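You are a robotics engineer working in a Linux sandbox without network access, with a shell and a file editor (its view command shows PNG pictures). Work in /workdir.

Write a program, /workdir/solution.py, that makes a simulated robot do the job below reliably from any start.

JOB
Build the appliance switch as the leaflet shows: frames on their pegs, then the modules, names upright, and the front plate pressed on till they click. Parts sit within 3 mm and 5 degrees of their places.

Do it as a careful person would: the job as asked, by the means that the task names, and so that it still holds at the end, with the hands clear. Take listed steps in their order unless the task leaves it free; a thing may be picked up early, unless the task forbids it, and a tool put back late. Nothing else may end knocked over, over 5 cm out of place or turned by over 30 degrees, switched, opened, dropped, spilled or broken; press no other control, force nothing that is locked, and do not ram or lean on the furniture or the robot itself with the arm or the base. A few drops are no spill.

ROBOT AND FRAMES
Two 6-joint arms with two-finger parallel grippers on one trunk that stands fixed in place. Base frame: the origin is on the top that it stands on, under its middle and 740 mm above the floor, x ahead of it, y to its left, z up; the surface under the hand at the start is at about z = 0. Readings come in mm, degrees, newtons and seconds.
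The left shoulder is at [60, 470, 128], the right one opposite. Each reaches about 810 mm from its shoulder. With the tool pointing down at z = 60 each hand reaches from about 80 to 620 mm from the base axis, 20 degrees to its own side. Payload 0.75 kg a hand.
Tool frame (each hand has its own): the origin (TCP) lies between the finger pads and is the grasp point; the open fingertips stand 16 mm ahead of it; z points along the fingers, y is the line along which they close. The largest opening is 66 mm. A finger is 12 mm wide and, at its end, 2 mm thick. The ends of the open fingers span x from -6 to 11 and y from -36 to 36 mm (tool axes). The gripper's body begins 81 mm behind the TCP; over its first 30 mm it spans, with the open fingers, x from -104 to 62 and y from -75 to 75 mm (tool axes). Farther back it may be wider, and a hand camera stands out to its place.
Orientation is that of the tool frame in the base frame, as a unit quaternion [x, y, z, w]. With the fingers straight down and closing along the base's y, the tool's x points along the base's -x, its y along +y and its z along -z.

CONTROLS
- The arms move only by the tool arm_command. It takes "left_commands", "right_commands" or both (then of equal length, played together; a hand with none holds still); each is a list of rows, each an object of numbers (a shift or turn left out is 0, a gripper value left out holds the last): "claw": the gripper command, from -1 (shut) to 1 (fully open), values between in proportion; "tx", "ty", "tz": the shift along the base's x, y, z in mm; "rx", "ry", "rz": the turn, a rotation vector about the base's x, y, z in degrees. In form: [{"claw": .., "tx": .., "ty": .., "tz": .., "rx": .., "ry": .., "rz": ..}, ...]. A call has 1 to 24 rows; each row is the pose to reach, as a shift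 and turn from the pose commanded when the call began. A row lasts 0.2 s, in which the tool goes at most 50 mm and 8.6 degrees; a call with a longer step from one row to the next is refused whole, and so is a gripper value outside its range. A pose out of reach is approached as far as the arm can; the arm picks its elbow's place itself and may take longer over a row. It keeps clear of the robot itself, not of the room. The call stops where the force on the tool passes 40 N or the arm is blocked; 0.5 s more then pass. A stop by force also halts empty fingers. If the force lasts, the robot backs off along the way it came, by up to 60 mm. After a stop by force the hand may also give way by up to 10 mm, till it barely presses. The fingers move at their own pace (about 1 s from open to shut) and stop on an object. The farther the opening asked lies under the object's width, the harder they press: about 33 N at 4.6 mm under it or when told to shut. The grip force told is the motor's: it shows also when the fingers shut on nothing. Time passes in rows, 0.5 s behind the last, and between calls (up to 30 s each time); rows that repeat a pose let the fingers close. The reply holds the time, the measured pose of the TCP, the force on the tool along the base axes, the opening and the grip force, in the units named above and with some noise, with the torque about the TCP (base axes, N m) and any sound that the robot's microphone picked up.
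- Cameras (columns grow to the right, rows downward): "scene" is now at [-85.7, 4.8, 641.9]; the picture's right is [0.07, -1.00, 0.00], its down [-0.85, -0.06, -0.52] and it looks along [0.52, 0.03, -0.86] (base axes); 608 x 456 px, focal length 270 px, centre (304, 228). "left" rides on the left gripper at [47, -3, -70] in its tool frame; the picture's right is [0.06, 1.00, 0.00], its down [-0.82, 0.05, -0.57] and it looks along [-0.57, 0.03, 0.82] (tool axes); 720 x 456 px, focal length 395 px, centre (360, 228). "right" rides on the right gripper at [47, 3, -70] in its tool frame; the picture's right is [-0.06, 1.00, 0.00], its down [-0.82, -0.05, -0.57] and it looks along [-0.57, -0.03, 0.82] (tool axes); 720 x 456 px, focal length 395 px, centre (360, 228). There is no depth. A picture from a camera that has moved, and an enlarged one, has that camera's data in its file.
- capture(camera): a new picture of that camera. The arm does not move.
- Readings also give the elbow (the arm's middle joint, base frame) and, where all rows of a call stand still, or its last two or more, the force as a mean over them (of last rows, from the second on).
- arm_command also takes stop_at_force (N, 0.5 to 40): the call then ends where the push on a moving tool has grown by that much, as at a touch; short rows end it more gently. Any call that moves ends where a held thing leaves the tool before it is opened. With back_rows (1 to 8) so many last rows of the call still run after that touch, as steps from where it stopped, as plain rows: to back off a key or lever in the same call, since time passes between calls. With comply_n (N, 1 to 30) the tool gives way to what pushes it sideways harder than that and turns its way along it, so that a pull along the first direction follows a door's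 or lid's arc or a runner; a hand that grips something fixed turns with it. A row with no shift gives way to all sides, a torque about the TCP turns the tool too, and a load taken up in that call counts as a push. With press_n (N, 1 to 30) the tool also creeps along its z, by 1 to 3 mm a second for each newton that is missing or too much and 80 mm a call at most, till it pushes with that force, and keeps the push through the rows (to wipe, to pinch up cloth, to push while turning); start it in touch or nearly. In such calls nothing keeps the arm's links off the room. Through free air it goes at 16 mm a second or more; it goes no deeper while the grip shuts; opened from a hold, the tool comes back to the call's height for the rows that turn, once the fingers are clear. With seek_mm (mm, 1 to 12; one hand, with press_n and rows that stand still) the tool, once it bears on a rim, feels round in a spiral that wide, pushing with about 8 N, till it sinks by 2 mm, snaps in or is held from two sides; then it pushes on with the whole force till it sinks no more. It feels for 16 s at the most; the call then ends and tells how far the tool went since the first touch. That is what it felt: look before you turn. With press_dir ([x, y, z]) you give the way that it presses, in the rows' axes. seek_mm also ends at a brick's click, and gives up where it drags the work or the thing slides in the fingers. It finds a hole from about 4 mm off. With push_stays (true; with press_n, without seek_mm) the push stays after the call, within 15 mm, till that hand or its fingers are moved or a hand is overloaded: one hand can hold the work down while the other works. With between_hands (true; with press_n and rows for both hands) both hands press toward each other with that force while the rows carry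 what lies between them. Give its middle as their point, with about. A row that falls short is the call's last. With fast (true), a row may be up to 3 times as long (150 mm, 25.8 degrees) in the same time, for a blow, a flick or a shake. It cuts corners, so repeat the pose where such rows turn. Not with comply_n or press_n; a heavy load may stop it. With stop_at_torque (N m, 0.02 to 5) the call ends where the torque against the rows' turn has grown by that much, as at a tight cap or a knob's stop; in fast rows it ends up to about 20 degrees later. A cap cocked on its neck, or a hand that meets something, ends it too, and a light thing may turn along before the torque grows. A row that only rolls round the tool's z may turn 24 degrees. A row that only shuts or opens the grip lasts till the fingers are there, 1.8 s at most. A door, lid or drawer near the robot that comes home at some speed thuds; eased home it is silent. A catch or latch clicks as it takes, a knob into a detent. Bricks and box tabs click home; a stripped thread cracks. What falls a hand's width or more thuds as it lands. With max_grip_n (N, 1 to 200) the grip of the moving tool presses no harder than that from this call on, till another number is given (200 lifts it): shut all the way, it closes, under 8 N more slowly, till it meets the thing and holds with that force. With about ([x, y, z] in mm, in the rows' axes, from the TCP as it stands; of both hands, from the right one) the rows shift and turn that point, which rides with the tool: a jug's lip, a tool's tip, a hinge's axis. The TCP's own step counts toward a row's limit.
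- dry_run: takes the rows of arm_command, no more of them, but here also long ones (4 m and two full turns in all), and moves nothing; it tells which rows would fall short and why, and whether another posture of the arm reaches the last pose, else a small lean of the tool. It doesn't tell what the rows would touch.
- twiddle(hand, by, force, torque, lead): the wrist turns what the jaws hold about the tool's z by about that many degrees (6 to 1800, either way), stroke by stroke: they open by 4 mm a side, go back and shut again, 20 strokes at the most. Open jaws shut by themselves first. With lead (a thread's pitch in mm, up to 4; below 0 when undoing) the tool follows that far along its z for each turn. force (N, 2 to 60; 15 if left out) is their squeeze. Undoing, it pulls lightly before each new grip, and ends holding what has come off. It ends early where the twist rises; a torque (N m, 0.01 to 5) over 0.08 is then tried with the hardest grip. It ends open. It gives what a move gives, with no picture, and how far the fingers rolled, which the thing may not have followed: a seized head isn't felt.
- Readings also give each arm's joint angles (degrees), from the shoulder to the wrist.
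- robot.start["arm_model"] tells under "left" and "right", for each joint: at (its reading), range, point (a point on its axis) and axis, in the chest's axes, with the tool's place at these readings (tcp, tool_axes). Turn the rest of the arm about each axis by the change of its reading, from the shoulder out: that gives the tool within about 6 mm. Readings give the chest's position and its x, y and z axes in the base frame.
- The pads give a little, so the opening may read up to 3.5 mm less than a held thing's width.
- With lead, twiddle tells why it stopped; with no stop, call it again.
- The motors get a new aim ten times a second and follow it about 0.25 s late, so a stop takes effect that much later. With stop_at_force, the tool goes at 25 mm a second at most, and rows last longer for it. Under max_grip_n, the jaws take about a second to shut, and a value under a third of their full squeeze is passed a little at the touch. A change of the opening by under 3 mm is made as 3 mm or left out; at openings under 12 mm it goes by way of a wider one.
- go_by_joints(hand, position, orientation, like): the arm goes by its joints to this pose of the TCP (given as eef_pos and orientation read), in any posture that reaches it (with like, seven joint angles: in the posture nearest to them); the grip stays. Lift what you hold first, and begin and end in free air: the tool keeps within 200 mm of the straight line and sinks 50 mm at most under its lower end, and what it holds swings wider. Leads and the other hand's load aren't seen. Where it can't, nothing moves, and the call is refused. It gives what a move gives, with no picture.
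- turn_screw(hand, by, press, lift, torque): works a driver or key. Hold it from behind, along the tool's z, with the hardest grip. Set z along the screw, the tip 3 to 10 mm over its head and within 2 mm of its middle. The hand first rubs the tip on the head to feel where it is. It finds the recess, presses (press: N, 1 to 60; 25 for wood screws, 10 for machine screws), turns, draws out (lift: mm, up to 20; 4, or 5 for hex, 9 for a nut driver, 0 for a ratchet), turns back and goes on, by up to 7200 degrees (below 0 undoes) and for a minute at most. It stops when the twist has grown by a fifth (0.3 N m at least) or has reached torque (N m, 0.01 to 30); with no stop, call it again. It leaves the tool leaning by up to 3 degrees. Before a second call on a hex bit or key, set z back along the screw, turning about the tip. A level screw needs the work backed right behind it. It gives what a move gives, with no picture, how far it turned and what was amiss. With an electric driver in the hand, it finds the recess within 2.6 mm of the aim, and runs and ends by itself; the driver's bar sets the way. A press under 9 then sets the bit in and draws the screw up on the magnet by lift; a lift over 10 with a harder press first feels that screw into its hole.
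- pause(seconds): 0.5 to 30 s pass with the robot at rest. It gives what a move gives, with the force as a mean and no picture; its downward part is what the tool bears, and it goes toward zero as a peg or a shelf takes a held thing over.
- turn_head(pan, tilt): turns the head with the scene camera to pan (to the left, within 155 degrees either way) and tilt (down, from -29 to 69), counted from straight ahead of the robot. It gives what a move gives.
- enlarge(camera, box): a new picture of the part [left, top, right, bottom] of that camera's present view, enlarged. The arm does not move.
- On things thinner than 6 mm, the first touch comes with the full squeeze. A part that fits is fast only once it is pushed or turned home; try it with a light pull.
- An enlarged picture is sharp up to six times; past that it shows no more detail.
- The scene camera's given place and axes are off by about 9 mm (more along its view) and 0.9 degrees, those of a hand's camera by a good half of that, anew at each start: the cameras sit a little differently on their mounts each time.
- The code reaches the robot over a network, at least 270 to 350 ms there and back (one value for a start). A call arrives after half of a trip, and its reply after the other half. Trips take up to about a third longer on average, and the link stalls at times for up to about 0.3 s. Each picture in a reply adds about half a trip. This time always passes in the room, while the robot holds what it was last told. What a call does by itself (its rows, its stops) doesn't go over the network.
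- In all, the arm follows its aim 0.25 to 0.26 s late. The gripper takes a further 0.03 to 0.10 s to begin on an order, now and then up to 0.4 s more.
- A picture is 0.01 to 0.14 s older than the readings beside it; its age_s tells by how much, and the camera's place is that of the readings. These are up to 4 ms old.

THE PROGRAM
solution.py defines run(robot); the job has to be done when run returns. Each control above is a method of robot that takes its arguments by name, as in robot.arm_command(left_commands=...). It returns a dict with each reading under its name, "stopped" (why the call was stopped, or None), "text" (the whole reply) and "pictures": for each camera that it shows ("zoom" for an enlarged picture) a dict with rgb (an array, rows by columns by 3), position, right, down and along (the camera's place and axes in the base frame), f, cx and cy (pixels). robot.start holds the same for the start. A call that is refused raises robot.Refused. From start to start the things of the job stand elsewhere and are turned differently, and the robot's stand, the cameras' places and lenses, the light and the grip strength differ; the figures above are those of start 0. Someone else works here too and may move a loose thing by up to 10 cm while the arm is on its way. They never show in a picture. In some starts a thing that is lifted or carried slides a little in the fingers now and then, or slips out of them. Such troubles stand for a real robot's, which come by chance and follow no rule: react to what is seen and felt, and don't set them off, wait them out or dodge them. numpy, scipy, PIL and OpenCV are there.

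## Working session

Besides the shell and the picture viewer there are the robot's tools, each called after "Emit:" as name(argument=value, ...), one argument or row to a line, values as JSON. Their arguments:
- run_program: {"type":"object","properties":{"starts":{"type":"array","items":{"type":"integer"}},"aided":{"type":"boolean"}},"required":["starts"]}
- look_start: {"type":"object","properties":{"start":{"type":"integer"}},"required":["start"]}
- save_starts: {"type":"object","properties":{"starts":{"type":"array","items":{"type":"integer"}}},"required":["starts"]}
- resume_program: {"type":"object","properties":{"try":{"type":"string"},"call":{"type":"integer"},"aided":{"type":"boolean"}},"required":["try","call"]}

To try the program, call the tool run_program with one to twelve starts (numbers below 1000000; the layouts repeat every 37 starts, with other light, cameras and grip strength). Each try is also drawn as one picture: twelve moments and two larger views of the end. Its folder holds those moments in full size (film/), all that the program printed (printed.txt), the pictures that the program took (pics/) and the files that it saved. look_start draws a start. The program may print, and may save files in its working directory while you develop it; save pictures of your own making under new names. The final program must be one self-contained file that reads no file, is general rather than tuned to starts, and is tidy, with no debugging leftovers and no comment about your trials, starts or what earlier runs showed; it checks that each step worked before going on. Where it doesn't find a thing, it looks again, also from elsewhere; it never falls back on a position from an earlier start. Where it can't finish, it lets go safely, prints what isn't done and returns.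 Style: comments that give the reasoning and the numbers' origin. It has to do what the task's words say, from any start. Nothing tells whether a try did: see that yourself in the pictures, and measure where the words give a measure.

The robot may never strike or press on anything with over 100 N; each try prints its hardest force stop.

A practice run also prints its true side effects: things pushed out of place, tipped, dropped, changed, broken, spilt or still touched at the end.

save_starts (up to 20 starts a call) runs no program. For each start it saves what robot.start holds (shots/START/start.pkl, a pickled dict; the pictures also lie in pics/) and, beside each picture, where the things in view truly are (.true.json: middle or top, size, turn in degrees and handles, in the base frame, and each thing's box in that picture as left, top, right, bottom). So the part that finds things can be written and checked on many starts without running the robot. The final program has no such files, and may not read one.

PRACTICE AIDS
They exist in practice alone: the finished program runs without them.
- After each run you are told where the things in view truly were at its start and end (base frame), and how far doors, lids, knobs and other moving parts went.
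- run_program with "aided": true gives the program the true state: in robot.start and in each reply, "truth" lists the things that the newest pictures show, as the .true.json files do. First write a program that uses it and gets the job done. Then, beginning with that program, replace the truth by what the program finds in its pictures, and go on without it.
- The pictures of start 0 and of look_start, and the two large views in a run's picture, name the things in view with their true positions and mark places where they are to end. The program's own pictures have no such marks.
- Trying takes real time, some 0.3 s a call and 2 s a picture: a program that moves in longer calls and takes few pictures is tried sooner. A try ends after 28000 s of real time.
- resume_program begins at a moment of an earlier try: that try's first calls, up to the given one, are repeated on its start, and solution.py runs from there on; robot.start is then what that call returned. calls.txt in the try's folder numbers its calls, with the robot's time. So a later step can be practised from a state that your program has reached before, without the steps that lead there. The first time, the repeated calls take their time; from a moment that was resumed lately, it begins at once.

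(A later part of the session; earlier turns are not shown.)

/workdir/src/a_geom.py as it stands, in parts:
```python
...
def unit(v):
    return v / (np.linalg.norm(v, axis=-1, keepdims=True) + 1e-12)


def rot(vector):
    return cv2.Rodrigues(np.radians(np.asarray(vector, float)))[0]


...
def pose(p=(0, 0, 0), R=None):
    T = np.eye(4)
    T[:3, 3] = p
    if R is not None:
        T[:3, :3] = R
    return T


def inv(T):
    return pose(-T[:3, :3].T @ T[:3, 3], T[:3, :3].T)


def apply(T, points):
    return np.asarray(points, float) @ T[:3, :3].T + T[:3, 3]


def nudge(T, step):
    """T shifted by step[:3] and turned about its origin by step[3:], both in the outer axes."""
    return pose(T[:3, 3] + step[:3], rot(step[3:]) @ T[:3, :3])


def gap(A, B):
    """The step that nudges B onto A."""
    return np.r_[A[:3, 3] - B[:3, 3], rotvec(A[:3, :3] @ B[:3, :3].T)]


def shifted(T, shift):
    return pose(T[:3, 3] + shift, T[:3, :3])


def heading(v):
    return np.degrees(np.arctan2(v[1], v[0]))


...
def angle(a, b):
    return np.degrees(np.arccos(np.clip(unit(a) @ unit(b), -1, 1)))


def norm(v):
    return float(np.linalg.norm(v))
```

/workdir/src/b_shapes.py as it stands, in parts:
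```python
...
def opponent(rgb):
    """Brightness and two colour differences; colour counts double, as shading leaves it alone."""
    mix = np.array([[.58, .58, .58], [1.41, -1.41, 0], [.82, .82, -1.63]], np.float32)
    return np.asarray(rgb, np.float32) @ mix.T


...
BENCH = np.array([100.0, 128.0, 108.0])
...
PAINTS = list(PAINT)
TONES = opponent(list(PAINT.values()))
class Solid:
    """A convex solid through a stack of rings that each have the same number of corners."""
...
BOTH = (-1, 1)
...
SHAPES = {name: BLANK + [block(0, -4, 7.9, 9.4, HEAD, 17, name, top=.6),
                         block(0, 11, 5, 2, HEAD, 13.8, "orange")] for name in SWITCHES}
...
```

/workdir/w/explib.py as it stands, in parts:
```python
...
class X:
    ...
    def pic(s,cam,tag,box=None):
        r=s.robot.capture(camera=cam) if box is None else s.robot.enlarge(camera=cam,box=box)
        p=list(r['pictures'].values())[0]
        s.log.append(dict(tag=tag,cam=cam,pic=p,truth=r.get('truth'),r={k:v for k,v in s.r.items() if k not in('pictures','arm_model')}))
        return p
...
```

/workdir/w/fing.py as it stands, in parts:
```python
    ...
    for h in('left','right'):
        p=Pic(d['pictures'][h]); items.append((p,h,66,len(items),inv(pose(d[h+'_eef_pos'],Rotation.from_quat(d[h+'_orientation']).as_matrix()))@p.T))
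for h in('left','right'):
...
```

View /workdir/w/a.png

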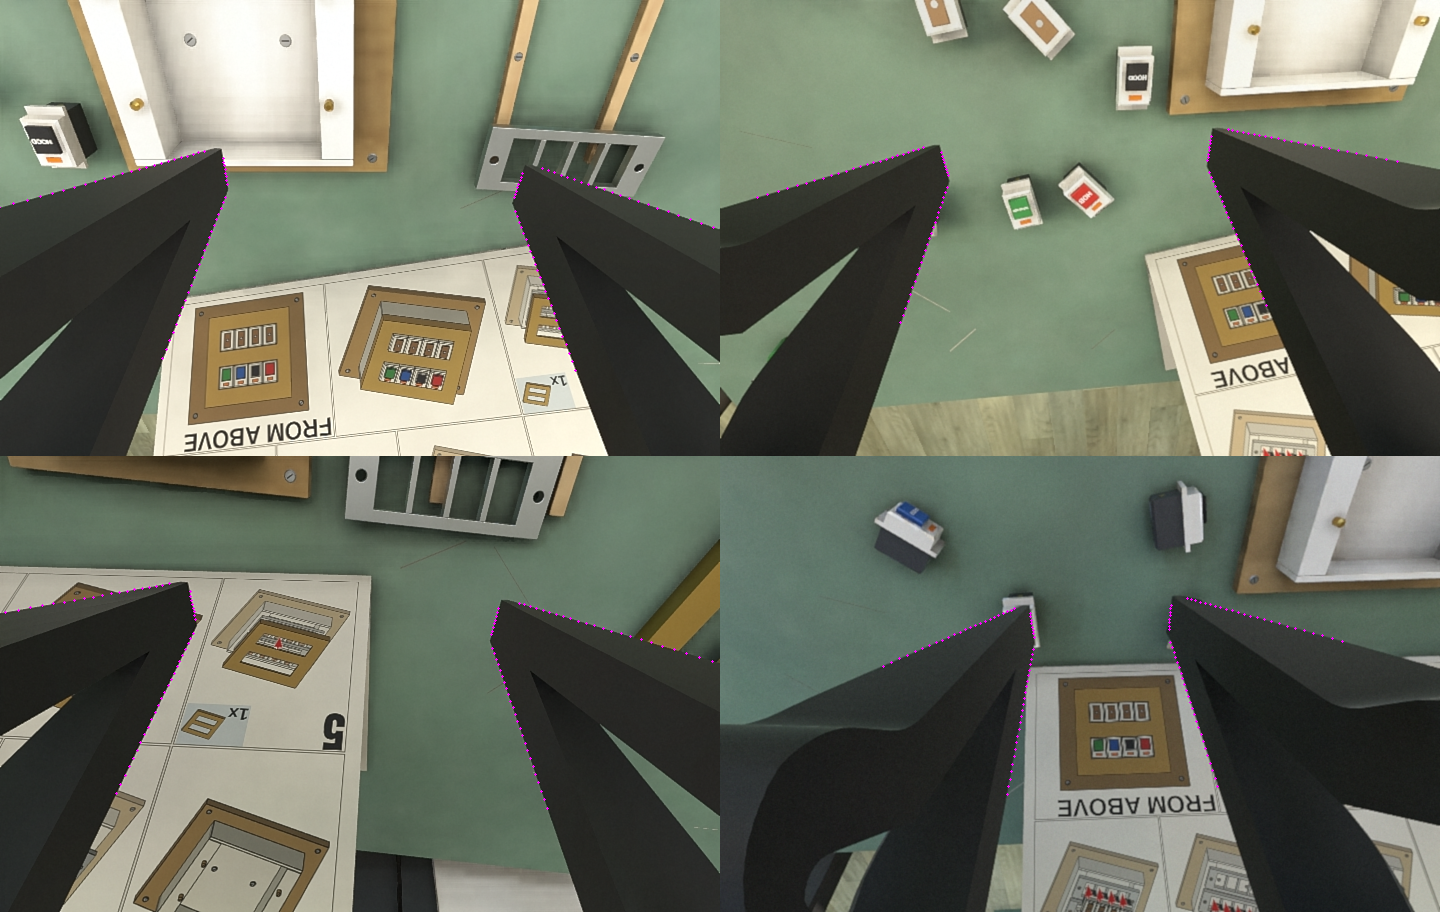

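```bash
cd /workdir; cat >> src/b_shapes.py <<'EOF'

# The leaflet is a 420 x 300 mm card that leans back by 62 degrees from its foot, with a prop behind.
SHAPES["leaflet"] = [Solid([[(x, 0, 0), (x, 6, 0), (x, 145, 262), (x, 141, 265)]
                            for x in (-210, 210)], "white")]


def fingers(opening):
    """The fingers in the tool's axes; fitted to their outline in the hand cameras."""
    def ring(side, z):
        back = (16 - z) / 36
        near, far = opening / 2 + 3.44 * back, opening / 2 + 2.07 + 14.87 * back
        front, rear = 8.87 + 7.44 * back, -0.93 - 12.84 * back
        return [(rear, side * near, z), (front, side * near, z),
                (front, side * far, z), (rear, side * far, z)]
    return [Solid([ring(side, -48), ring(side, 16)], "finger") for side in BOTH]


def moved(shape, T):
    """A copy of a shape as it lies at pose T."""
    out = []
    for solid in shape:
        twin = copy.copy(solid)
        twin.corners, twin.centre = apply(T, solid.corners), apply(T, solid.centre)
        twin.normals = solid.normals @ T[:3, :3].T
        twin.offsets = solid.offsets + twin.normals @ T[:3, 3]
        out.append(twin)
    return out


def cast(solids, eye, rays):
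    """For each ray: how far along it the first solid lies, that solid's paint and its normal."""
    depth, paint = np.full(len(rays), 1e5), np.zeros(len(rays), int)
    normal = np.tile(Z, (len(rays), 1))
    ways = unit(rays)
    for solid in solids:
        to = solid.centre - eye
        near = np.flatnonzero(to @ to - (ways @ to) ** 2 < solid.radius ** 2)
        if not len(near):
            continue
        slope = rays[near] @ solid.normals.T + 1e-9
        t = (solid.offsets - solid.normals @ eye) / slope
        entries = np.where(slope < 0, t, -np.inf)
        enter, leave = entries.max(1), np.where(slope > 0, t, np.inf).min(1)
        hit = (enter < leave) & (enter > 0) & (enter < depth[near])
        i = near[hit]
        depth[i], paint[i], normal[i] = enter[hit], solid.paint, solid.normals[entries[hit].argmax(1)]
    return depth, paint, normal


def tone(paint, normal):
    up = np.clip((normal[:, 2:] - 0.2) / 0.5, 0, 1)
    return up * TONES[paint, 0] + (1 - up) * TONES[paint, 1]
EOF
sed -i '1s/^/import copy\n\n/' src/a_geom.py
cat > src/c_vision.py <<'EOF'


# ---------------------------------------------------------------------------------------------
# Seeing. A shape's edges are projected into a picture and its pose is changed until they lie on
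# edges of the right colours. That gives the pose relative to the camera to a few tenths of a mm.
# ---------------------------------------------------------------------------------------------

def bench_colour(rgb):
    """The bench's colour in a picture that shows mostly bench: it is the greenest large area."""
    pixels = cv2.blur(rgb, (5, 5))[::4, ::4].reshape(-1, 3).astype(float)
    pixels = pixels[pixels.sum(1) > 150]
    green = np.log(pixels[:, 1] ** 2 / (pixels[:, 0] * pixels[:, 2] + 1) + 1e-3)
    return np.median(pixels[green > np.percentile(green, 90) - 0.1], axis=0)


class Picture:
    """A picture with its colour cast taken out, and the camera's pose T in the base frame."""

    def __init__(self, data, T, bench, blockers=()):
        self.T, self.f, self.blockers = T, data["f"], list(blockers)
        self.centre = np.array([data["cx"], data["cy"]]) - 0.5
        self.rgb = data["rgb"] * (BENCH / bench).astype(np.float32)
        self.size = np.array(self.rgb.shape[1::-1])
        self.sharp = cv2.GaussianBlur(opponent(self.rgb), (0, 0), 0.7)

    @property
    def eye(self):
        return self.T[:3, 3]

    def project(self, points):
        local = apply(inv(self.T), points)
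        return local[..., :2] / np.maximum(local[..., 2:], 1) * self.f + self.centre

    def rays(self, pixels):
        pixels = np.atleast_2d(pixels)
        return np.c_[(pixels - self.centre) / self.f, np.ones(len(pixels))] @ self.T[:3, :3].T

    def on_plane(self, pixels, z):
        rays = self.rays(pixels)
        return self.eye + rays * (z - self.eye[2]) / np.minimum(rays[:, 2:], -1e-3)

    def inside(self, pixels, margin=3):
        return ((pixels >= margin) & (pixels < self.size - margin)).all(-1)

    def shows(self, points):
        """Which points lie in the picture and are not behind a finger or a held thing."""
        points = np.atleast_2d(points)
        hidden = cast(self.blockers, self.eye, points - self.eye)[0] < 1
        return self.inside(self.project(points)) & ~hidden

    def scale(self, point):
        """Pixels to a millimetre at a point."""
        return self.f / max((point - self.eye) @ self.T[:3, 2], 20)


def sample(image, pixels):
    pixels = pixels.astype(np.float32)
    return cv2.remap(image, pixels[..., 0], pixels[..., 1], cv2.INTER_LINEAR,
                     borderMode=cv2.BORDER_REPLICATE)


class Outline:
    """Points on the visible edges of a shape at pose T, with the colour step expected at each."""

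    def __init__(self, picture, shape, T, around, spacing):
        solids, eye = moved(shape, T), picture.eye
        ends = []
        for solid in solids:
            facing = (solid.normals @ eye > solid.offsets)[solid.edge_faces].sum(1)
            ends.append(solid.corners[solid.edges[facing == 1 if solid.smooth else facing > 0]])
        ends = np.concatenate(ends)
        flat = picture.project(ends)
        counts = np.clip(np.linalg.norm(flat[:, 1] - flat[:, 0], axis=1) / spacing, 1, 150)
        counts = counts.astype(int)
        share = np.concatenate([(np.arange(n) + 0.5) / n for n in counts])[:, None]
        start, along = np.repeat(ends[:, 0], counts, 0), np.repeat(ends[:, 1] - ends[:, 0], counts, 0)
        points = start + along * share
        pixels = picture.project(points)
        tangent = unit(picture.project(points + 0.1 * unit(along)) - pixels)
        across = np.c_[-tangent[:, 1], tangent[:, 0]]

        # One ray on the edge tells whether it is hidden, one on each side what colours meet there.
        rays = picture.rays(np.vstack([pixels, pixels + 1.2 * across, pixels - 1.2 * across]))
        depth, paint, normal = cast(solids + list(around) + picture.blockers, eye, rays)
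        colours = tone(paint, normal).reshape(3, -1, 3)
        step = colours[1] - colours[2]
        keep = depth[:len(points)] > (points - eye) @ picture.T[:3, 2] - 0.3
        keep &= picture.inside(pixels) & (np.linalg.norm(step, axis=1) > 35)
        if shape[0].paint != PAINTS.index("finger"):
            for side in BOTH:
                beside = picture.rays(pixels + side * 4 * across)
                keep &= cast(picture.blockers, eye, beside)[1] != PAINTS.index("finger")
        self.local = apply(inv(T), points[keep])
        self.pixels, self.across, self.step = pixels[keep], across[keep], step[keep]
        self.contrast = np.linalg.norm(self.step, axis=1)
        self.weight = np.minimum(self.contrast / 120, 1)

    def __len__(self):
        return len(self.local)

    def likeness(self, steps, full):
        """0 to 1 for colour steps (points by tries by 3); 1 from a share `full` of the expected."""
        along = np.maximum(np.einsum("ptc,pc->pt", steps, unit(self.step)), 0)
        cosine = along / (np.linalg.norm(steps, axis=2) + 1e-6)
        return cosine ** 3 * np.minimum(along / (full * self.contrast[:, None]), 1)

    def best_shift(self, image, radius, width):
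        """The shift in the picture, up to `radius` pixels, that fits best, and how well."""
        span = np.arange(0, radius + width / 2, width * 0.75)
        span = np.r_[-span[:0:-1], span]
        shifts = np.stack(np.meshgrid(span, span), -1).reshape(-1, 2)
        at, half = self.pixels[:, None] + shifts, self.across[:, None] * width
        scores = self.weight @ self.likeness(sample(image, at + half) - sample(image, at - half), .7)
        scores *= 1 - 0.08 * (shifts ** 2).sum(1) / (radius + 1) ** 2
        return shifts[scores.argmax()], scores.max() / self.weight.sum()

    def nearest_edges(self, picture, reach):
        """For each point: how far off the picture's edge lies (pixels), and how like it is."""
        offsets = np.arange(-reach - 1.5, reach + 1.6, 0.5)
        line = self.pixels[:, None] + self.across[:, None] * offsets[:, None]
        aside = self.across[:, None, ::-1] * (1, -1)
        profile = sum(sample(picture.sharp, line + k * aside) for k in (-1, 0, 1)) / 3
        steps, offsets = profile[:, 4:] - profile[:, :-4], offsets[2:-2]
        rise = np.einsum("ptc,pc->pt", steps, unit(self.step))
        like = self.likeness(steps, 0.16)[:, 1:-1]
        like *= (rise[:, 1:-1] >= rise[:, 2:]) & (rise[:, 1:-1] >= rise[:, :-2])
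        merit = like * np.sqrt(np.abs(rise[:, 1:-1])) * np.exp(-(offsets[1:-1] / reach) ** 2 * .6)
        i, j = np.arange(len(like)), merit.argmax(1)
        a, b, c = rise[i, j], rise[i, j + 1], rise[i, j + 2]
        peak = np.clip((a - c) / np.minimum(a - 2 * b + c, -1e-6), -1, 1)
        return offsets[j + 1] + peak / 4, like[i, j]


class Match:
    """A fitted pose T, the share of the outline that was found, and the pose's covariance."""

    def __init__(self, T, score=0.0, points=0, spread=None):
        self.T, self.score, self.points, self.spread = T, score, points, spread


def slide(picture, T, shift):
    """T moved square to the view so that its picture shifts by so many pixels."""
    return shifted(T, picture.T[:3, :2] @ shift / picture.scale(T[:3, 3]))


def refine(picture, shape, guess, sigma, around=(), start=None, reaches=(7, 5, 3.5, 2.5, 2)):
    """Robust least squares on the edges; sigma (mm, degrees) tells how sure the guess is."""
    prior = np.diag(1 / np.square(np.asarray(sigma, float)))
    T = guess if start is None else start
    for reach in reaches:
        outline = Outline(picture, shape, T, around, 5)
        if len(outline) < 12:
            return Match(T)
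        offsets, like = outline.nearest_edges(picture, reach)
        points = apply(T, outline.local)
        slopes = np.array([((picture.project(apply(nudge(T, 0.01 * e), outline.local))
                             - outline.pixels) * outline.across).sum(1) for e in np.eye(6)]).T * 100
        # Neighbouring points err alike, so some 60 of them are all that counts.
        trust = outline.weight * like * min(1, 60 / len(points)) / (reach / 5) ** 2
        step = np.zeros(6)
        for softness in (reach, reach / 2, reach / 3, reach / 4, reach / 4):
            weights = trust / (1 + ((offsets - slopes @ step) / softness) ** 2) ** 2
            information = slopes.T @ (slopes * weights[:, None]) + prior
            step = np.linalg.solve(information,
                                   slopes.T @ (weights * offsets) + prior @ gap(guess, T))
        T = nudge(T, step)
    found = like * np.exp(-((offsets - slopes @ step) / 1.5) ** 2)
    score = outline.weight @ found / outline.weight.sum()
    return Match(T, score, len(outline), np.linalg.inv(information))


def search(picture, shape, guesses, radius, sigma, around=(), tries=3):
    """The best match near any of the guesses, each of which may be `radius` mm off."""
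    scale = picture.scale(guesses[0][:3, 3])
    width = max(2.0, radius * scale / 9)
    image = cv2.GaussianBlur(picture.sharp, (0, 0), width / 2)
    rough = []
    for guess in guesses:
        outline = Outline(picture, shape, guess, around, max(5, 3 * scale))
        if len(outline) >= 12:
            shift, score = outline.best_shift(image, radius * scale, width)
            rough.append((score, guess, slide(picture, guess, shift)))
    rough.sort(key=lambda entry: -entry[0])
    matches = [refine(picture, shape, guess, sigma, around, start)
               for _, guess, start in rough[:tries]]
    return max(matches, key=lambda match: match.score, default=Match(guesses[0]))
EOF
cat > src/d_arm.py <<'EOF'


# ---------------------------------------------------------------------------------------------
# The arms' geometry, from robot.start["arm_model"]: shoulder, 306 mm upper arm, 300 mm forearm and
# a wrist whose three axes meet 199.7 mm behind the TCP. The left arm mirrors the right.
# ---------------------------------------------------------------------------------------------

LINKS = np.array([[0, 0, 0], [59.5, 0, 300], [0, 0, 200], [0, 0, 100], [0, 0, 104.7], [0, 0, 95]])
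HAND_LENGTH = 199.7
DOWN = np.diag([-1.0, 1.0, -1.0])
TIP = np.array([4.0, 0.0, 16.0])    # midway between the fingertips, in the tool's axes


def shoulder(side):
    return np.array([60.0, -470.0 * side, 128.0])


def chain(side, q):
    """The tool's pose, and each joint's axis and a point on it; side is 1 for the right arm."""
    p, R, axes, points = shoulder(side), np.eye(3), [], []
    for value, axis, link in zip(q, (Z * side, Y, Y, Z * side, Y, Z * side), LINKS):
        axes.append(R @ axis)
        points.append(p)
        R = R @ rot(axis * value)
        p = p + R @ link
    return pose(p, R), np.array(axes), np.array(points)


def joints_for(side, T):
    """The elbow-up joint angles for a tool pose, or None where it is out of reach."""
    wrist = T[:3, 3] - HAND_LENGTH * T[:3, 2] - shoulder(side)
    upper, crook = norm(LINKS[1]), heading(LINKS[1, ::-2])
    cosine = (wrist @ wrist - upper ** 2 - 300 ** 2) / (600 * upper)
    if abs(cosine) > 1:
        return None
    bend = np.arccos(cosine)
    lift = (heading((wrist[2], norm(wrist[:2]))) - crook
            - heading((upper + 300 * cosine, 300 * np.sin(bend))))
    waist, elbow = heading(wrist), np.degrees(bend) + crook
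    M = (rot(Z * waist) @ rot(Y * (lift + elbow))).T @ T[:3, :3]
    return np.array([side * waist, lift, elbow, side * heading(M[:2, 2]), angle(M[:, 2], Z),
                     side * heading((-M[2, 0], M[2, 1]))])


def jacobian(side, q, point):
    """How a point of the hand shifts (mm) and the hand turns for a degree of each joint."""
    _, axes, points = chain(side, q)
    return np.vstack([np.radians(np.cross(axes, point - points)).T, axes.T])


def leverage(side, q):
    """Gravity's pull on each joint, as metres of lever times the share of the mass beyond it."""
    T, axes, points = chain(side, q)
    masses = ((T[:3, 3] - 110 * T[:3, 2], 1.0, 6), (points[3], 0.8, 3), (points[2], 0.7, 2))
    pull = np.zeros(6)
    for place, mass, joints in masses:
        pull[:joints] += mass * (np.cross(place - points, -Z) * axes).sum(1)[:joints] / 1000
    return pull


def attitude(yaw, lean=0.0):
    """Fingers down, turned by yaw; a positive lean swings the camera's view toward straight down."""
    return rot(Z * yaw) @ DOWN @ rot(Y * lean)


def nominal_mount(side):
    """The camera's pose in the tool's axes as the robot tells it."""
    return pose((47.3, 3.0 * side, -69.9), rot(Y * -35.07) @ rot(Z * 90) @ rot(Z * 0)
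                ) if False else pose((47.3, 3.0 * side, -69.9), rot(Z * 3.44 * side) @ rot(Y * -35.08) @ rot(Z * 90))
EOF
python3 - <<'EOF'
import re
s=open('/workdir/src/d_arm.py').read()
i=s.index('    return pose((47.3'); s=s[:i]+'    return pose((47.3, 3.0 * side, -69.9), rot(Z * 3.44 * side) @ rot(Y * -35.08) @ rot(Z * 90))\n'
open('/workdir/src/d_arm.py','w').write(s)
EOF
cat > w/ld.py <<'EOF'
import glob,pickle,sys,time,json
for f in sorted(glob.glob('/workdir/src/[a-y]_*.py')): exec(compile(open(f).read(),f,'exec'))
np.set_printoptions(precision=2,suppress=True,linewidth=200)
SIDE=dict(left=-1,right=1)
def overlay(pic,items,k=1,text=''):
    im=cv2.resize(np.clip(pic.rgb[...,::-1],0,255).astype('u1'),None,fx=k,fy=k,interpolation=cv2.INTER_CUBIC)
    for it in items:
        o=Outline(pic,it[0],it[1],it[2] if len(it)>2 else (),3)
        for u in o.pixels: cv2.circle(im,tuple(np.round(((u+.5)*k-.5)*8).astype(int)),6,(255,0,255),-1,cv2.LINE_AA,3)
    cv2.putText(im,text,(4,im.shape[0]-8),0,0.6,(0,255,255),2)
    return im
def sheet(ims,nc,fn,w=None):
    ims=list(ims)
    while len(ims)%nc: ims.append(ims[0]*0)
    im=np.vstack([np.hstack(ims[i:i+nc]) for i in range(0,len(ims),nc)])
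    if w: im=cv2.resize(im,(w,im.shape[0]*w//im.shape[1]),interpolation=cv2.INTER_AREA)
    cv2.imwrite(fn,im)
def readpose(r,h): return pose(r[h+'_eef_pos'],Rotation.from_quat(r[h+'_orientation']).as_matrix())
EOF
cat > w/t1.py <<'EOF'
exec(open('/workdir/w/ld.py').read())
print(nominal_mount(1).T.round(4)*100)
E=pickle.load(open('w/E.pkl','rb')); out=[]; t0=time.time()
for s in range(37):
    d=pickle.load(open(f'shots/{s}/start.pkl','rb'))
    for j,h in enumerate(('left','right')):
        b=bench_colour(d['pictures'][h]['rgb']); M=pose(R=DOWN)@nominal_mount(SIDE[h]); pic=Picture(d['pictures'][h],M,b)
        F=moved(fingers(66),inv(M)@pose(R=DOWN)); view=pic.T[:3,2]
        m=search(pic,F,[shifted(M,view*a) for a in(-12,-6,0,6,12)],13,[8,8,8,.4,.4,.4],tries=2)
        mount=inv(m.T@inv(M)@pose(R=DOWN))@M
        e=gap(mount,nominal_mount(SIDE[h])); out.append(e-E[2*s+j]); print(s,h,b,round(m.score,2),m.points,out[-1]) if s<6 or abs(out[-1]).max()>1.7 or m.score<.5 else 0
print(np.mean(out,0),np.std(out,0),time.time()-t0)
EOF
python3 w/t1.py
```

```text
[[   -6.      99.82     0.       0.  ]
 [  -81.69    -4.91   -57.47     0.  ]
 [  -57.37    -3.45    81.84     0.  ]
 [ 4730.     300.   -6990.     100.  ]]
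0 left [126. 145. 120.] 0.65 295 [ 2.06  2.78 -6.68  0.3   0.    0.9 ]
0 right [130. 149. 122.] 0.48 301 [-5.14 -1.11 17.51  0.18  0.01 -0.26]
1 left [ 87. 102.  89.] 0.42 303 [ 0.52 -4.67  3.46  0.08 -0.1   0.35]
1 right [ 89. 106.  95.] 0.45 302 [-3.91  2.99 10.82 -0.17 -0.24 -0.23]
2 left [109. 123. 101.] 0.53 311 [-3.12 -2.18 11.48  0.09  0.09  0.32]
2 right [ 97. 117. 100.] 0.09 282 [-2.65  0.01  0.71  0.1  -0.16 -0.16]
3 left [115. 136. 111.] 0.86 274 [-0.05 -0.07 -0.92 -0.02  0.03 -0.04]
3 right [ 86. 102.  85.] 0.27 306 [-0.06 -1.32  9.06  0.3  -0.32 -0.26]
4 left [ 93. 111.  91.] 0.58 307 [-0.43 -0.6   0.45  0.    0.01 -0.19]
4 right [103. 125. 106.] 0.25 301 [-1.68 -0.59 -0.97 -0.05  0.32  0.1 ]
5 left [100. 119. 101.] 0.45 288 [-3.81 -1.71  7.47  0.14  0.03  0.57]
5 right [102. 119. 104.] 0.63 316 [-2.32 -4.6   9.84 -0.23 -0.33 -1.2 ]
6 left [108. 127. 108.] 0.49 307 [-3.85 -1.12  7.25  0.42  0.1   0.92]
6 right [ 91. 109.  90.] 0.42 259 [  3.24  -2.16 -11.5   -0.01   0.08   0.02]
7 left [103. 110.  86.] 0.45 304 [-2.9  -1.79  6.25  0.16 -0.16  0.06]
7 right [114. 131. 107.] 0.29 309 [-1.8   3.85  1.86 -0.24 -0.04 -0.4 ]
8 left [137. 156. 130.] 0.26 290 [ 2.38  1.51  4.46 -0.12  0.73  0.44]
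8 right [120. 142. 120.] 0.44 302 [-5.01  3.23 12.08 -0.19 -0.11 -0.37]
9 left [ 97. 112.  89.] 0.29 298 [ 1.89  0.83  0.27  0.36 -0.45 -0.19]
9 right [ 89. 105.  83.] 0.51 308 [-3.47 -2.33  8.61  0.1   0.06  0.3 ]
10 right [ 98. 111.  90.] 0.25 312 [-1.87 -0.85 -1.79  0.06 -0.01 -0.02]
11 right [117. 139. 117.] 0.58 274 [ 2.26 -2.84 -5.18 -0.29 -0.06 -0.99]
12 right [135. 160. 143.] 0.34 292 [-0.1  -5.3  -1.45  0.12 -0.11 -0.49]
13 left [108. 122. 100.] 0.23 306 [-5.55  4.85  8.82  0.05 -0.04  0.27]
14 left [116. 128. 105.] 0.69 297 [-2.79  5.55  8.28  0.57  0.04  1.53]
14 right [108. 127. 108.] 0.11 307 [-3.8   3.9  -2.79  0.18 -0.31  0.13]
15 right [120. 151. 131.] 0.48 313 [-3.23  2.52 12.77 -0.07  0.08 -0.  ]
16 left [ 95. 117. 105.] 0.48 282 [-4.11 -1.72  7.84  0.19 -0.02  0.29]
17 right [130. 144. 116.] 0.69 264 [ 1.47  1.94 -3.51  0.17 -0.03  0.57]
18 left [ 95. 107.  86.] 0.26 290 [-3.72  1.49 -4.76  0.21  0.51 -0.14]
18 right [103. 117.  97.] 0.6 265 [ 1.1  -1.62 -2.49 -0.24  0.03 -0.51]
19 right [110. 135. 119.] 0.23 311 [-4.86 -2.2  -0.48  0.06  0.17  0.35]
20 left [114. 134. 111.] 0.5 305 [-3.77 -1.99  7.73  0.26 -0.03  0.34]
21 left [ 95. 117. 101.] 0.47 297 [-4.4  -2.43  9.65  0.24 -0.11  0.29]
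21 right [131. 148. 122.] 0.51 301 [-3.68  1.99  8.57 -0.18 -0.02 -0.46]
22 left [101. 112.  88.] 0.27 310 [-3.88  8.09  4.39 -0.04  0.07 -0.04]
22 right [130. 135. 101.] 0.74 279 [-2.63 -5.12  9.6  -0.41 -0.13 -1.5 ]
23 left [ 94. 112.  98.] 0.36 294 [-4.31 -2.19  5.27  0.11  0.17  0.41]
23 right [112. 131. 118.] 0.5 301 [ 2.82 -1.73 -5.95 -0.05 -0.14  0.11]
24 left [101. 117.  97.] 0.56 284 [-4.01 -2.05  7.68  0.05 -0.05  0.22]
25 left [125. 143. 125.] 0.71 310 [-1.08 -1.37  2.16 -0.01  0.06 -0.43]
25 right [143. 165. 144.] 0.35 304 [-2.09  3.31  9.15 -0.34  0.21  0.02]
26 left [ 99. 120. 100.] 0.29 309 [ 1.61  0.12 -0.25  0.19 -0.17 -0.7 ]
26 right [102. 129. 114.] 0.29 287 [ 1.77  4.04 -1.43 -0.22  0.19 -0.12]
27 left [ 95. 111.  91.] 0.31 305 [ 4.55 -2.67 -5.07  0.14  0.15  0.56]
27 right [101. 122. 104.] 0.7 313 [-0.43 -0.51  1.98  0.12  0.05 -0.14]
28 right [120. 148. 122.] 0.29 309 [-1.17 -4.37  3.79  0.13 -0.1  -0.62]
29 left [74. 87. 76.] 0.25 310 [-3.23 -1.53  1.91  0.38 -0.43  0.05]
29 right [108. 125. 109.] 0.47 304 [-2.61 -1.52  5.73  0.06  0.15  0.27]
30 left [100. 115.  97.] 0.52 305 [-3.69 -1.99  7.38  0.25  0.05  0.47]
31 right [124. 140. 116.] 0.72 268 [-0.39 -0.73  1.97  0.01  0.   -0.22]
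32 left [102. 123. 109.] 0.34 300 [-3.83 -2.53  4.76  0.38 -0.39 -0.  ]
32 right [111. 145. 140.] 0.49 306 [-3.05 -3.14  8.5   0.   -0.04 -0.22]
33 right [127. 143. 116.] 0.63 296 [-2.95  4.12 10.86  0.09 -0.41  1.22]
34 left [118. 146. 127.] 0.17 305 [ 0.67  4.41  8.62 -0.14  0.21 -0.31]
35 right [110. 125. 103.] 0.41 307 [-3.94  1.02  8.19 -0.34  0.08 -1.01]
36 left [109. 123.  99.] 0.44 301 [-5.65  1.33 16.84  0.14  0.01  0.27]
36 right [ 98. 114.  92.] 0.22 296 [-3.42  1.04 -0.64 -0.17 -0.22 -0.37]
[-1.48 -0.12  3.19  0.04 -0.01  0.  ] [2.35 2.55 5.64 0.19 0.19 0.48] 8.955407619476318
```

```bash
cd /workdir; ls -la . src w runs; wc -l src/*.py w/*.py
```

```text
.:
total 40
drwxr-xr-x  8 agent agent 4096 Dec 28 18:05 .
drwxr-xr-x 22 root  root  4096 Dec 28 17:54 ..
drwxr-xr-x  2 agent agent 4096 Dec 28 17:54 pics
drwxr-xr-x  5 agent agent 4096 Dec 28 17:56 runs
drwxr-xr-x 39 agent agent 4096 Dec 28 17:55 shots
-rw-r--r--  1 agent agent 4376 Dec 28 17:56 solution.py
drwxr-xr-x  2 agent agent 4096 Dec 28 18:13 src
drwxr-xr-x  3 agent agent 4096 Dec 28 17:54 start0
drwxr-xr-x  2 agent agent 4096 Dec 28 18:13 w

runs:
total 20
drwxr-xr-x 5 agent agent 4096 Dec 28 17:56 .
drwxr-xr-x 8 agent agent 4096 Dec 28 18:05 ..
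drwxr-xr-x 2 agent agent 4096 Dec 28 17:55 004_start0
drwxr-xr-x 2 agent agent 4096 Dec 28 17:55 005_start1
drwxr-xr-x 4 agent agent 4096 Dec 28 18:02 006_start1

src:
total 36
drwxr-xr-x 2 agent agent 4096 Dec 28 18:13 .
drwxr-xr-x 8 agent agent 4096 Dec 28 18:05 ..
-rw-r--r-- 1 agent agent 1572 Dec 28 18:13 a_geom.py
-rw-r--r-- 1 agent agent 7821 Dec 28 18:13 b_shapes.py
-rw-r--r-- 1 agent agent 9536 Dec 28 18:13 c_vision.py
-rw-r--r-- 1 agent agent 2946 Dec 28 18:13 d_arm.py

w:
total 19568
drwxr-xr-x 2 agent agent    4096 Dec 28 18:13 .
drwxr-xr-x 8 agent agent    4096 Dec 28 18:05 ..
-rw-r--r-- 1 agent agent    3705 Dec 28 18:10 E.pkl
-rw-r--r-- 1 agent agent 1676013 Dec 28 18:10 a.png
-rw-r--r-- 1 agent agent 2247920 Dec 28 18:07 b.png
-rw-r--r-- 1 agent agent    1917 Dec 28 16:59 explib.py
-rw-r--r-- 1 agent agent    3779 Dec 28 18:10 fing.py
-rw-r--r-- 1 agent agent    1150 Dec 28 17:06 fk0.py
-rw-r--r-- 1 agent agent    1492 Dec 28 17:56 kin.py
-rw-r--r-- 1 agent agent    1016 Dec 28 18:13 ld.py
-rw-r--r-- 1 agent agent    1046 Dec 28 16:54 leaf.py
-rw-r--r-- 1 agent agent 3997597 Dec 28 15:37 m0.png
-rw-r--r-- 1 agent agent 3951981 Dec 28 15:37 m1.png
-rw-r--r-- 1 agent agent 4062708 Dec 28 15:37 m2.png
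-rw-r--r-- 1 agent agent 4020303 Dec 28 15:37 m3.png
-rw-r--r-- 1 agent agent    2942 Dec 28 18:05 shape1.py
-rw-r--r-- 1 agent agent    1774 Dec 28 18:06 shape2.py
-rw-r--r-- 1 agent agent    2608 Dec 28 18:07 shape2b.py
-rw-r--r-- 1 agent agent    2767 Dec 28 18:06 shape3.py
-rw-r--r-- 1 agent agent     507 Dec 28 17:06 show.py
-rw-r--r-- 1 agent agent     695 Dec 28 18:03 sid.py
-rw-r--r-- 1 agent agent     805 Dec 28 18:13 t1.py
-rw-r--r-- 1 agent agent    6341 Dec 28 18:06 vis0.py
   69 src/a_geom.py
  161 src/b_shapes.py
  186 src/c_vision.py
   68 src/d_arm.py
   37 w/explib.py
   52 w/fing.py
   19 w/fk0.py
   26 w/kin.py
   18 w/ld.py
   17 w/leaf.py
   37 w/shape1.py
   24 w/shape2.py
   27 w/shape2b.py
   30 w/shape3.py
    8 w/show.py
   10 w/sid.py
   12 w/t1.py
   95 w/vis0.py
  896 total
```

```bash
cd /workdir; cat src/a_geom.py src/b_shapes.py
```

```text
import copy

import cv2
import numpy as np
from scipy.spatial.transform import Rotation

# ---------------------------------------------------------------------------------------------
# Poses. A pose is a 4 x 4 matrix; lengths are in mm and angles in degrees.
# ---------------------------------------------------------------------------------------------

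X, Y, Z = np.eye(3)


def unit(v):
    return v / (np.linalg.norm(v, axis=-1, keepdims=True) + 1e-12)


def rot(vector):
    return cv2.Rodrigues(np.radians(np.asarray(vector, float)))[0]


def rotvec(R):
    return Rotation.from_matrix(R).as_rotvec(degrees=True)


def pose(p=(0, 0, 0), R=None):
    T = np.eye(4)
    T[:3, 3] = p
    if R is not None:
        T[:3, :3] = R
    return T


def inv(T):
    return pose(-T[:3, :3].T @ T[:3, 3], T[:3, :3].T)


def apply(T, points):
    return np.asarray(points, float) @ T[:3, :3].T + T[:3, 3]


def nudge(T, step):
    """T shifted by step[:3] and turned about its origin by step[3:], both in the outer axes."""
    return pose(T[:3, 3] + step[:3], rot(step[3:]) @ T[:3, :3])


def gap(A, B):
    """The step that nudges B onto A."""
    return np.r_[A[:3, 3] - B[:3, 3], rotvec(A[:3, :3] @ B[:3, :3].T)]


def shifted(T, shift):
    return pose(T[:3, 3] + shift, T[:3, :3])


def heading(v):
    return np.degrees(np.arctan2(v[1], v[0]))


def wrap(angle, period=360.0):
    return (angle + period / 2) % period - period / 2


def angle(a, b):
    return np.degrees(np.arccos(np.clip(unit(a) @ unit(b), -1, 1)))


def norm(v):
    return float(np.linalg.norm(v))


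# ---------------------------------------------------------------------------------------------
# Shapes. Each thing is a list of convex solids, with sizes measured from close pictures. A thing's
# x runs along a row of windows (to the robot's right once built), y away from the robot, z up.
# ---------------------------------------------------------------------------------------------

def opponent(rgb):
    """Brightness and two colour differences; colour counts double, as shading leaves it alone."""
    mix = np.array([[.58, .58, .58], [1.41, -1.41, 0], [.82, .82, -1.63]], np.float32)
    return np.asarray(rgb, np.float32) @ mix.T


# RGB of faces that look up and of those that look sideways, once a picture is scaled so that the
# bench has the colour BENCH. Upright metal faces mirror the bench and are dark.
BENCH = np.array([100.0, 128.0, 108.0])
PAINT = {
    "bench": ((84, 108, 91), (84, 108, 91)),        # in the shade beside a thing
    "white": ((200, 200, 200), (160, 162, 162)),
    "hollow": ((165, 165, 165), (140, 140, 142)),
    "black": ((52, 52, 58), (36, 38, 40)),
    "red": ((165, 45, 45), (135, 35, 35)),
    "green": ((62, 138, 66), (48, 112, 52)),
    "blue": ((48, 84, 168), (36, 66, 135)),
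    "brown": ((150, 112, 76), (115, 85, 58)),
    "orange": ((205, 120, 40), (165, 95, 32)),
    "steel": ((138, 141, 147), (50, 62, 60)),
    "brass": ((155, 122, 48), (66, 64, 24)),
    "peg": ((140, 112, 45), (125, 100, 42)),
    "wood": ((142, 110, 64), (105, 82, 48)),
    "finger": ((38, 38, 38), (38, 38, 38)),
}
PAINTS = list(PAINT)
TONES = opponent(list(PAINT.values()))


class Solid:
    """A convex solid through a stack of rings that each have the same number of corners."""

    def __init__(self, rings, paint, smooth=False):
        rings = np.array(rings, float)
        k, n = rings.shape[:2]
        self.corners = v = rings.reshape(-1, 3)
        self.paint, self.smooth = PAINTS.index(paint), smooth
        self.centre = v.mean(0)
        self.radius = np.linalg.norm(v - self.centre, axis=1).max()
        faces = [list(range(n)), list(range((k - 1) * n, k * n))]
        faces += [[r * n + i, r * n + (i + 1) % n, (r + 1) * n + (i + 1) % n, (r + 1) * n + i]
                  for r in range(k - 1) for i in range(n)]
        normals = np.array([unit(np.cross(v[f[2]] - v[f[0]], v[f[-1]] - v[f[1]])) for f in faces])
        middles = np.array([v[f].mean(0) for f in faces])
        self.normals = normals * np.sign(((middles - self.centre) * normals).sum(1))[:, None]
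        self.offsets = (self.normals * middles).sum(1)
        beside = {}
        for j, face in enumerate(faces):
            for ends in zip(face, face[1:] + face[:1]):
                beside.setdefault(tuple(sorted(ends)), []).append(j)
        self.edges, self.edge_faces = np.array(list(beside)), np.array(list(beside.values()))


def block(x, y, hx, hy, z0, z1, paint, top=0.0, foot=0.0):
    """A cuboid round (x, y) with half sizes hx, hy, chamfered at its top and foot."""
    levels = [(z0, foot), (z0 + foot, 0)] if foot else [(z0, 0)]
    levels += [(z1 - top, 0), (z1, top)] if top else [(z1, 0)]
    signs = ((-1, -1), (1, -1), (1, 1), (-1, 1))
    return Solid([[(x + a * (hx - c), y + b * (hy - c), z) for a, b in signs] for z, c in levels],
                 paint)


def stud(x, y, r, z0, z1, paint, top=0.0):
    levels = [(z0, 0), (z1 - top, 0), (z1, top)] if top else [(z0, 0), (z1, 0)]
    turn = np.arange(12) * np.pi / 6
    return Solid([[(x + (r - c) * np.cos(a), y + (r - c) * np.sin(a), z) for a in turn]
                  for z, c in levels], paint, smooth=True)


BOTH = (-1, 1)
ROW, PITCH = 30.0, 25.0     # the rows lie at y = +-ROW, a row's windows PITCH apart
BOX_TOP = 45.0              # the box's rim above the bench; the box's origin is in this plane
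FRAME_TOP, PLATE_TOP = 8.0, 15.0
BODY, FLANGE, HEAD = 22.0, 3.0, 13.0    # a module below and above its flange's underside

BOX = ([block(0, 0, 98, 98, -BOX_TOP, -35, "wood"), block(0, 0, 52, 68.2, -35, -31, "hollow")]
       + [block(a * 62.5, 0, 10.5, 68.2, -35, 0, "white") for a in BOTH]
       + [block(0, a * 70.6, 73, 2.4, -35, 0, "white") for a in BOTH]
       + [stud(a * 58, b * ROW, 2.9, 0, 7.8, "peg", 1.4) for a in BOTH for b in BOTH])

FRAME = ([block(0, a * 22.25, 66, 3.75, 0, FRAME_TOP, "steel") for a in BOTH]
         + [block(a * 57.05, 0, 8.95, 18.5, 0, FRAME_TOP, "steel") for a in BOTH]
         + [block(i * PITCH, 0, 1.9, 18.5, 0, FRAME_TOP, "steel") for i in (-1, 0, 1)]
         + [stud(a * 58, 0, 3.65, FRAME_TOP, FRAME_TOP + .02, "black") for a in BOTH])

PLATE = ([block(0, a * 60.3, 73, 12.7, 12, PLATE_TOP, "brass") for a in BOTH]
         + [block(a * 61.67, 0, 11.33, 47.6, 12, PLATE_TOP, "brass") for a in BOTH]
         + [block(0, 0, 50.34, 12.4, 12, PLATE_TOP, "brass")]
         + [block(a * 72, 0, 1, 73, 0, 12, "brass") for a in BOTH]
         + [block(0, a * 72, 71, 1, 0, 12, "brass") for a in BOTH])

BLANK = [block(0, 0, 10.1, 18, -BODY, 0, "black", foot=2),
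         block(0, 0, 12.1, 22.5, 0, FLANGE, "white"),
         block(0, 0, 12.1, 17, FLANGE, HEAD, "white", top=1.5)]

# The leaflet's far row from left to right; a name is upright when the orange lamp is at +y.
SWITCHES = ("red", "black", "blue", "green")
SHAPES = {name: BLANK + [block(0, -4, 7.9, 9.4, HEAD, 17, name, top=.6),
                         block(0, 11, 5, 2, HEAD, 13.8, "orange")] for name in SWITCHES}
SHAPES.update(fuse=BLANK + [block(0, 0, 6, 12.5, HEAD, 14.3, "brown"),
                            stud(0, 0, 2.25, 14.3, 14.8, "white")],
              module=BLANK, box=BOX, frame=FRAME, plate=PLATE)

# The leaflet is a 420 x 300 mm card that leans back by 62 degrees from its foot, with a prop behind.
SHAPES["leaflet"] = [Solid([[(x, 0, 0), (x, 6, 0), (x, 145, 262), (x, 141, 265)]
                            for x in (-210, 210)], "white")]


def fingers(opening):
    """The fingers in the tool's axes; fitted to their outline in the hand cameras."""
    def ring(side, z):
        back = (16 - z) / 36
        near, far = opening / 2 + 3.44 * back, opening / 2 + 2.07 + 14.87 * back
        front, rear = 8.87 + 7.44 * back, -0.93 - 12.84 * back
        return [(rear, side * near, z), (front, side * near, z),
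                (front, side * far, z), (rear, side * far, z)]
    return [Solid([ring(side, -48), ring(side, 16)], "finger") for side in BOTH]


def moved(shape, T):
    """A copy of a shape as it lies at pose T."""
    out = []
    for solid in shape:
        twin = copy.copy(solid)
        twin.corners, twin.centre = apply(T, solid.corners), apply(T, solid.centre)
        twin.normals = solid.normals @ T[:3, :3].T
        twin.offsets = solid.offsets + twin.normals @ T[:3, 3]
        out.append(twin)
    return out


def cast(solids, eye, rays):
    """For each ray: how far along it the first solid lies, that solid's paint and its normal."""
    depth, paint = np.full(len(rays), 1e5), np.zeros(len(rays), int)
    normal = np.tile(Z, (len(rays), 1))
    ways = unit(rays)
    for solid in solids:
        to = solid.centre - eye
        near = np.flatnonzero(to @ to - (ways @ to) ** 2 < solid.radius ** 2)
        if not len(near):
            continue
        slope = rays[near] @ solid.normals.T + 1e-9
        t = (solid.offsets - solid.normals @ eye) / slope
        entries = np.where(slope < 0, t, -np.inf)
        enter, leave = entries.max(1), np.where(slope > 0, t, np.inf).min(1)
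        hit = (enter < leave) & (enter > 0) & (enter < depth[near])
        i = near[hit]
        depth[i], paint[i], normal[i] = enter[hit], solid.paint, solid.normals[entries[hit].argmax(1)]
    return depth, paint, normal


def tone(paint, normal):
    up = np.clip((normal[:, 2:] - 0.2) / 0.5, 0, 1)
    return up * TONES[paint, 0] + (1 - up) * TONES[paint, 1]
```

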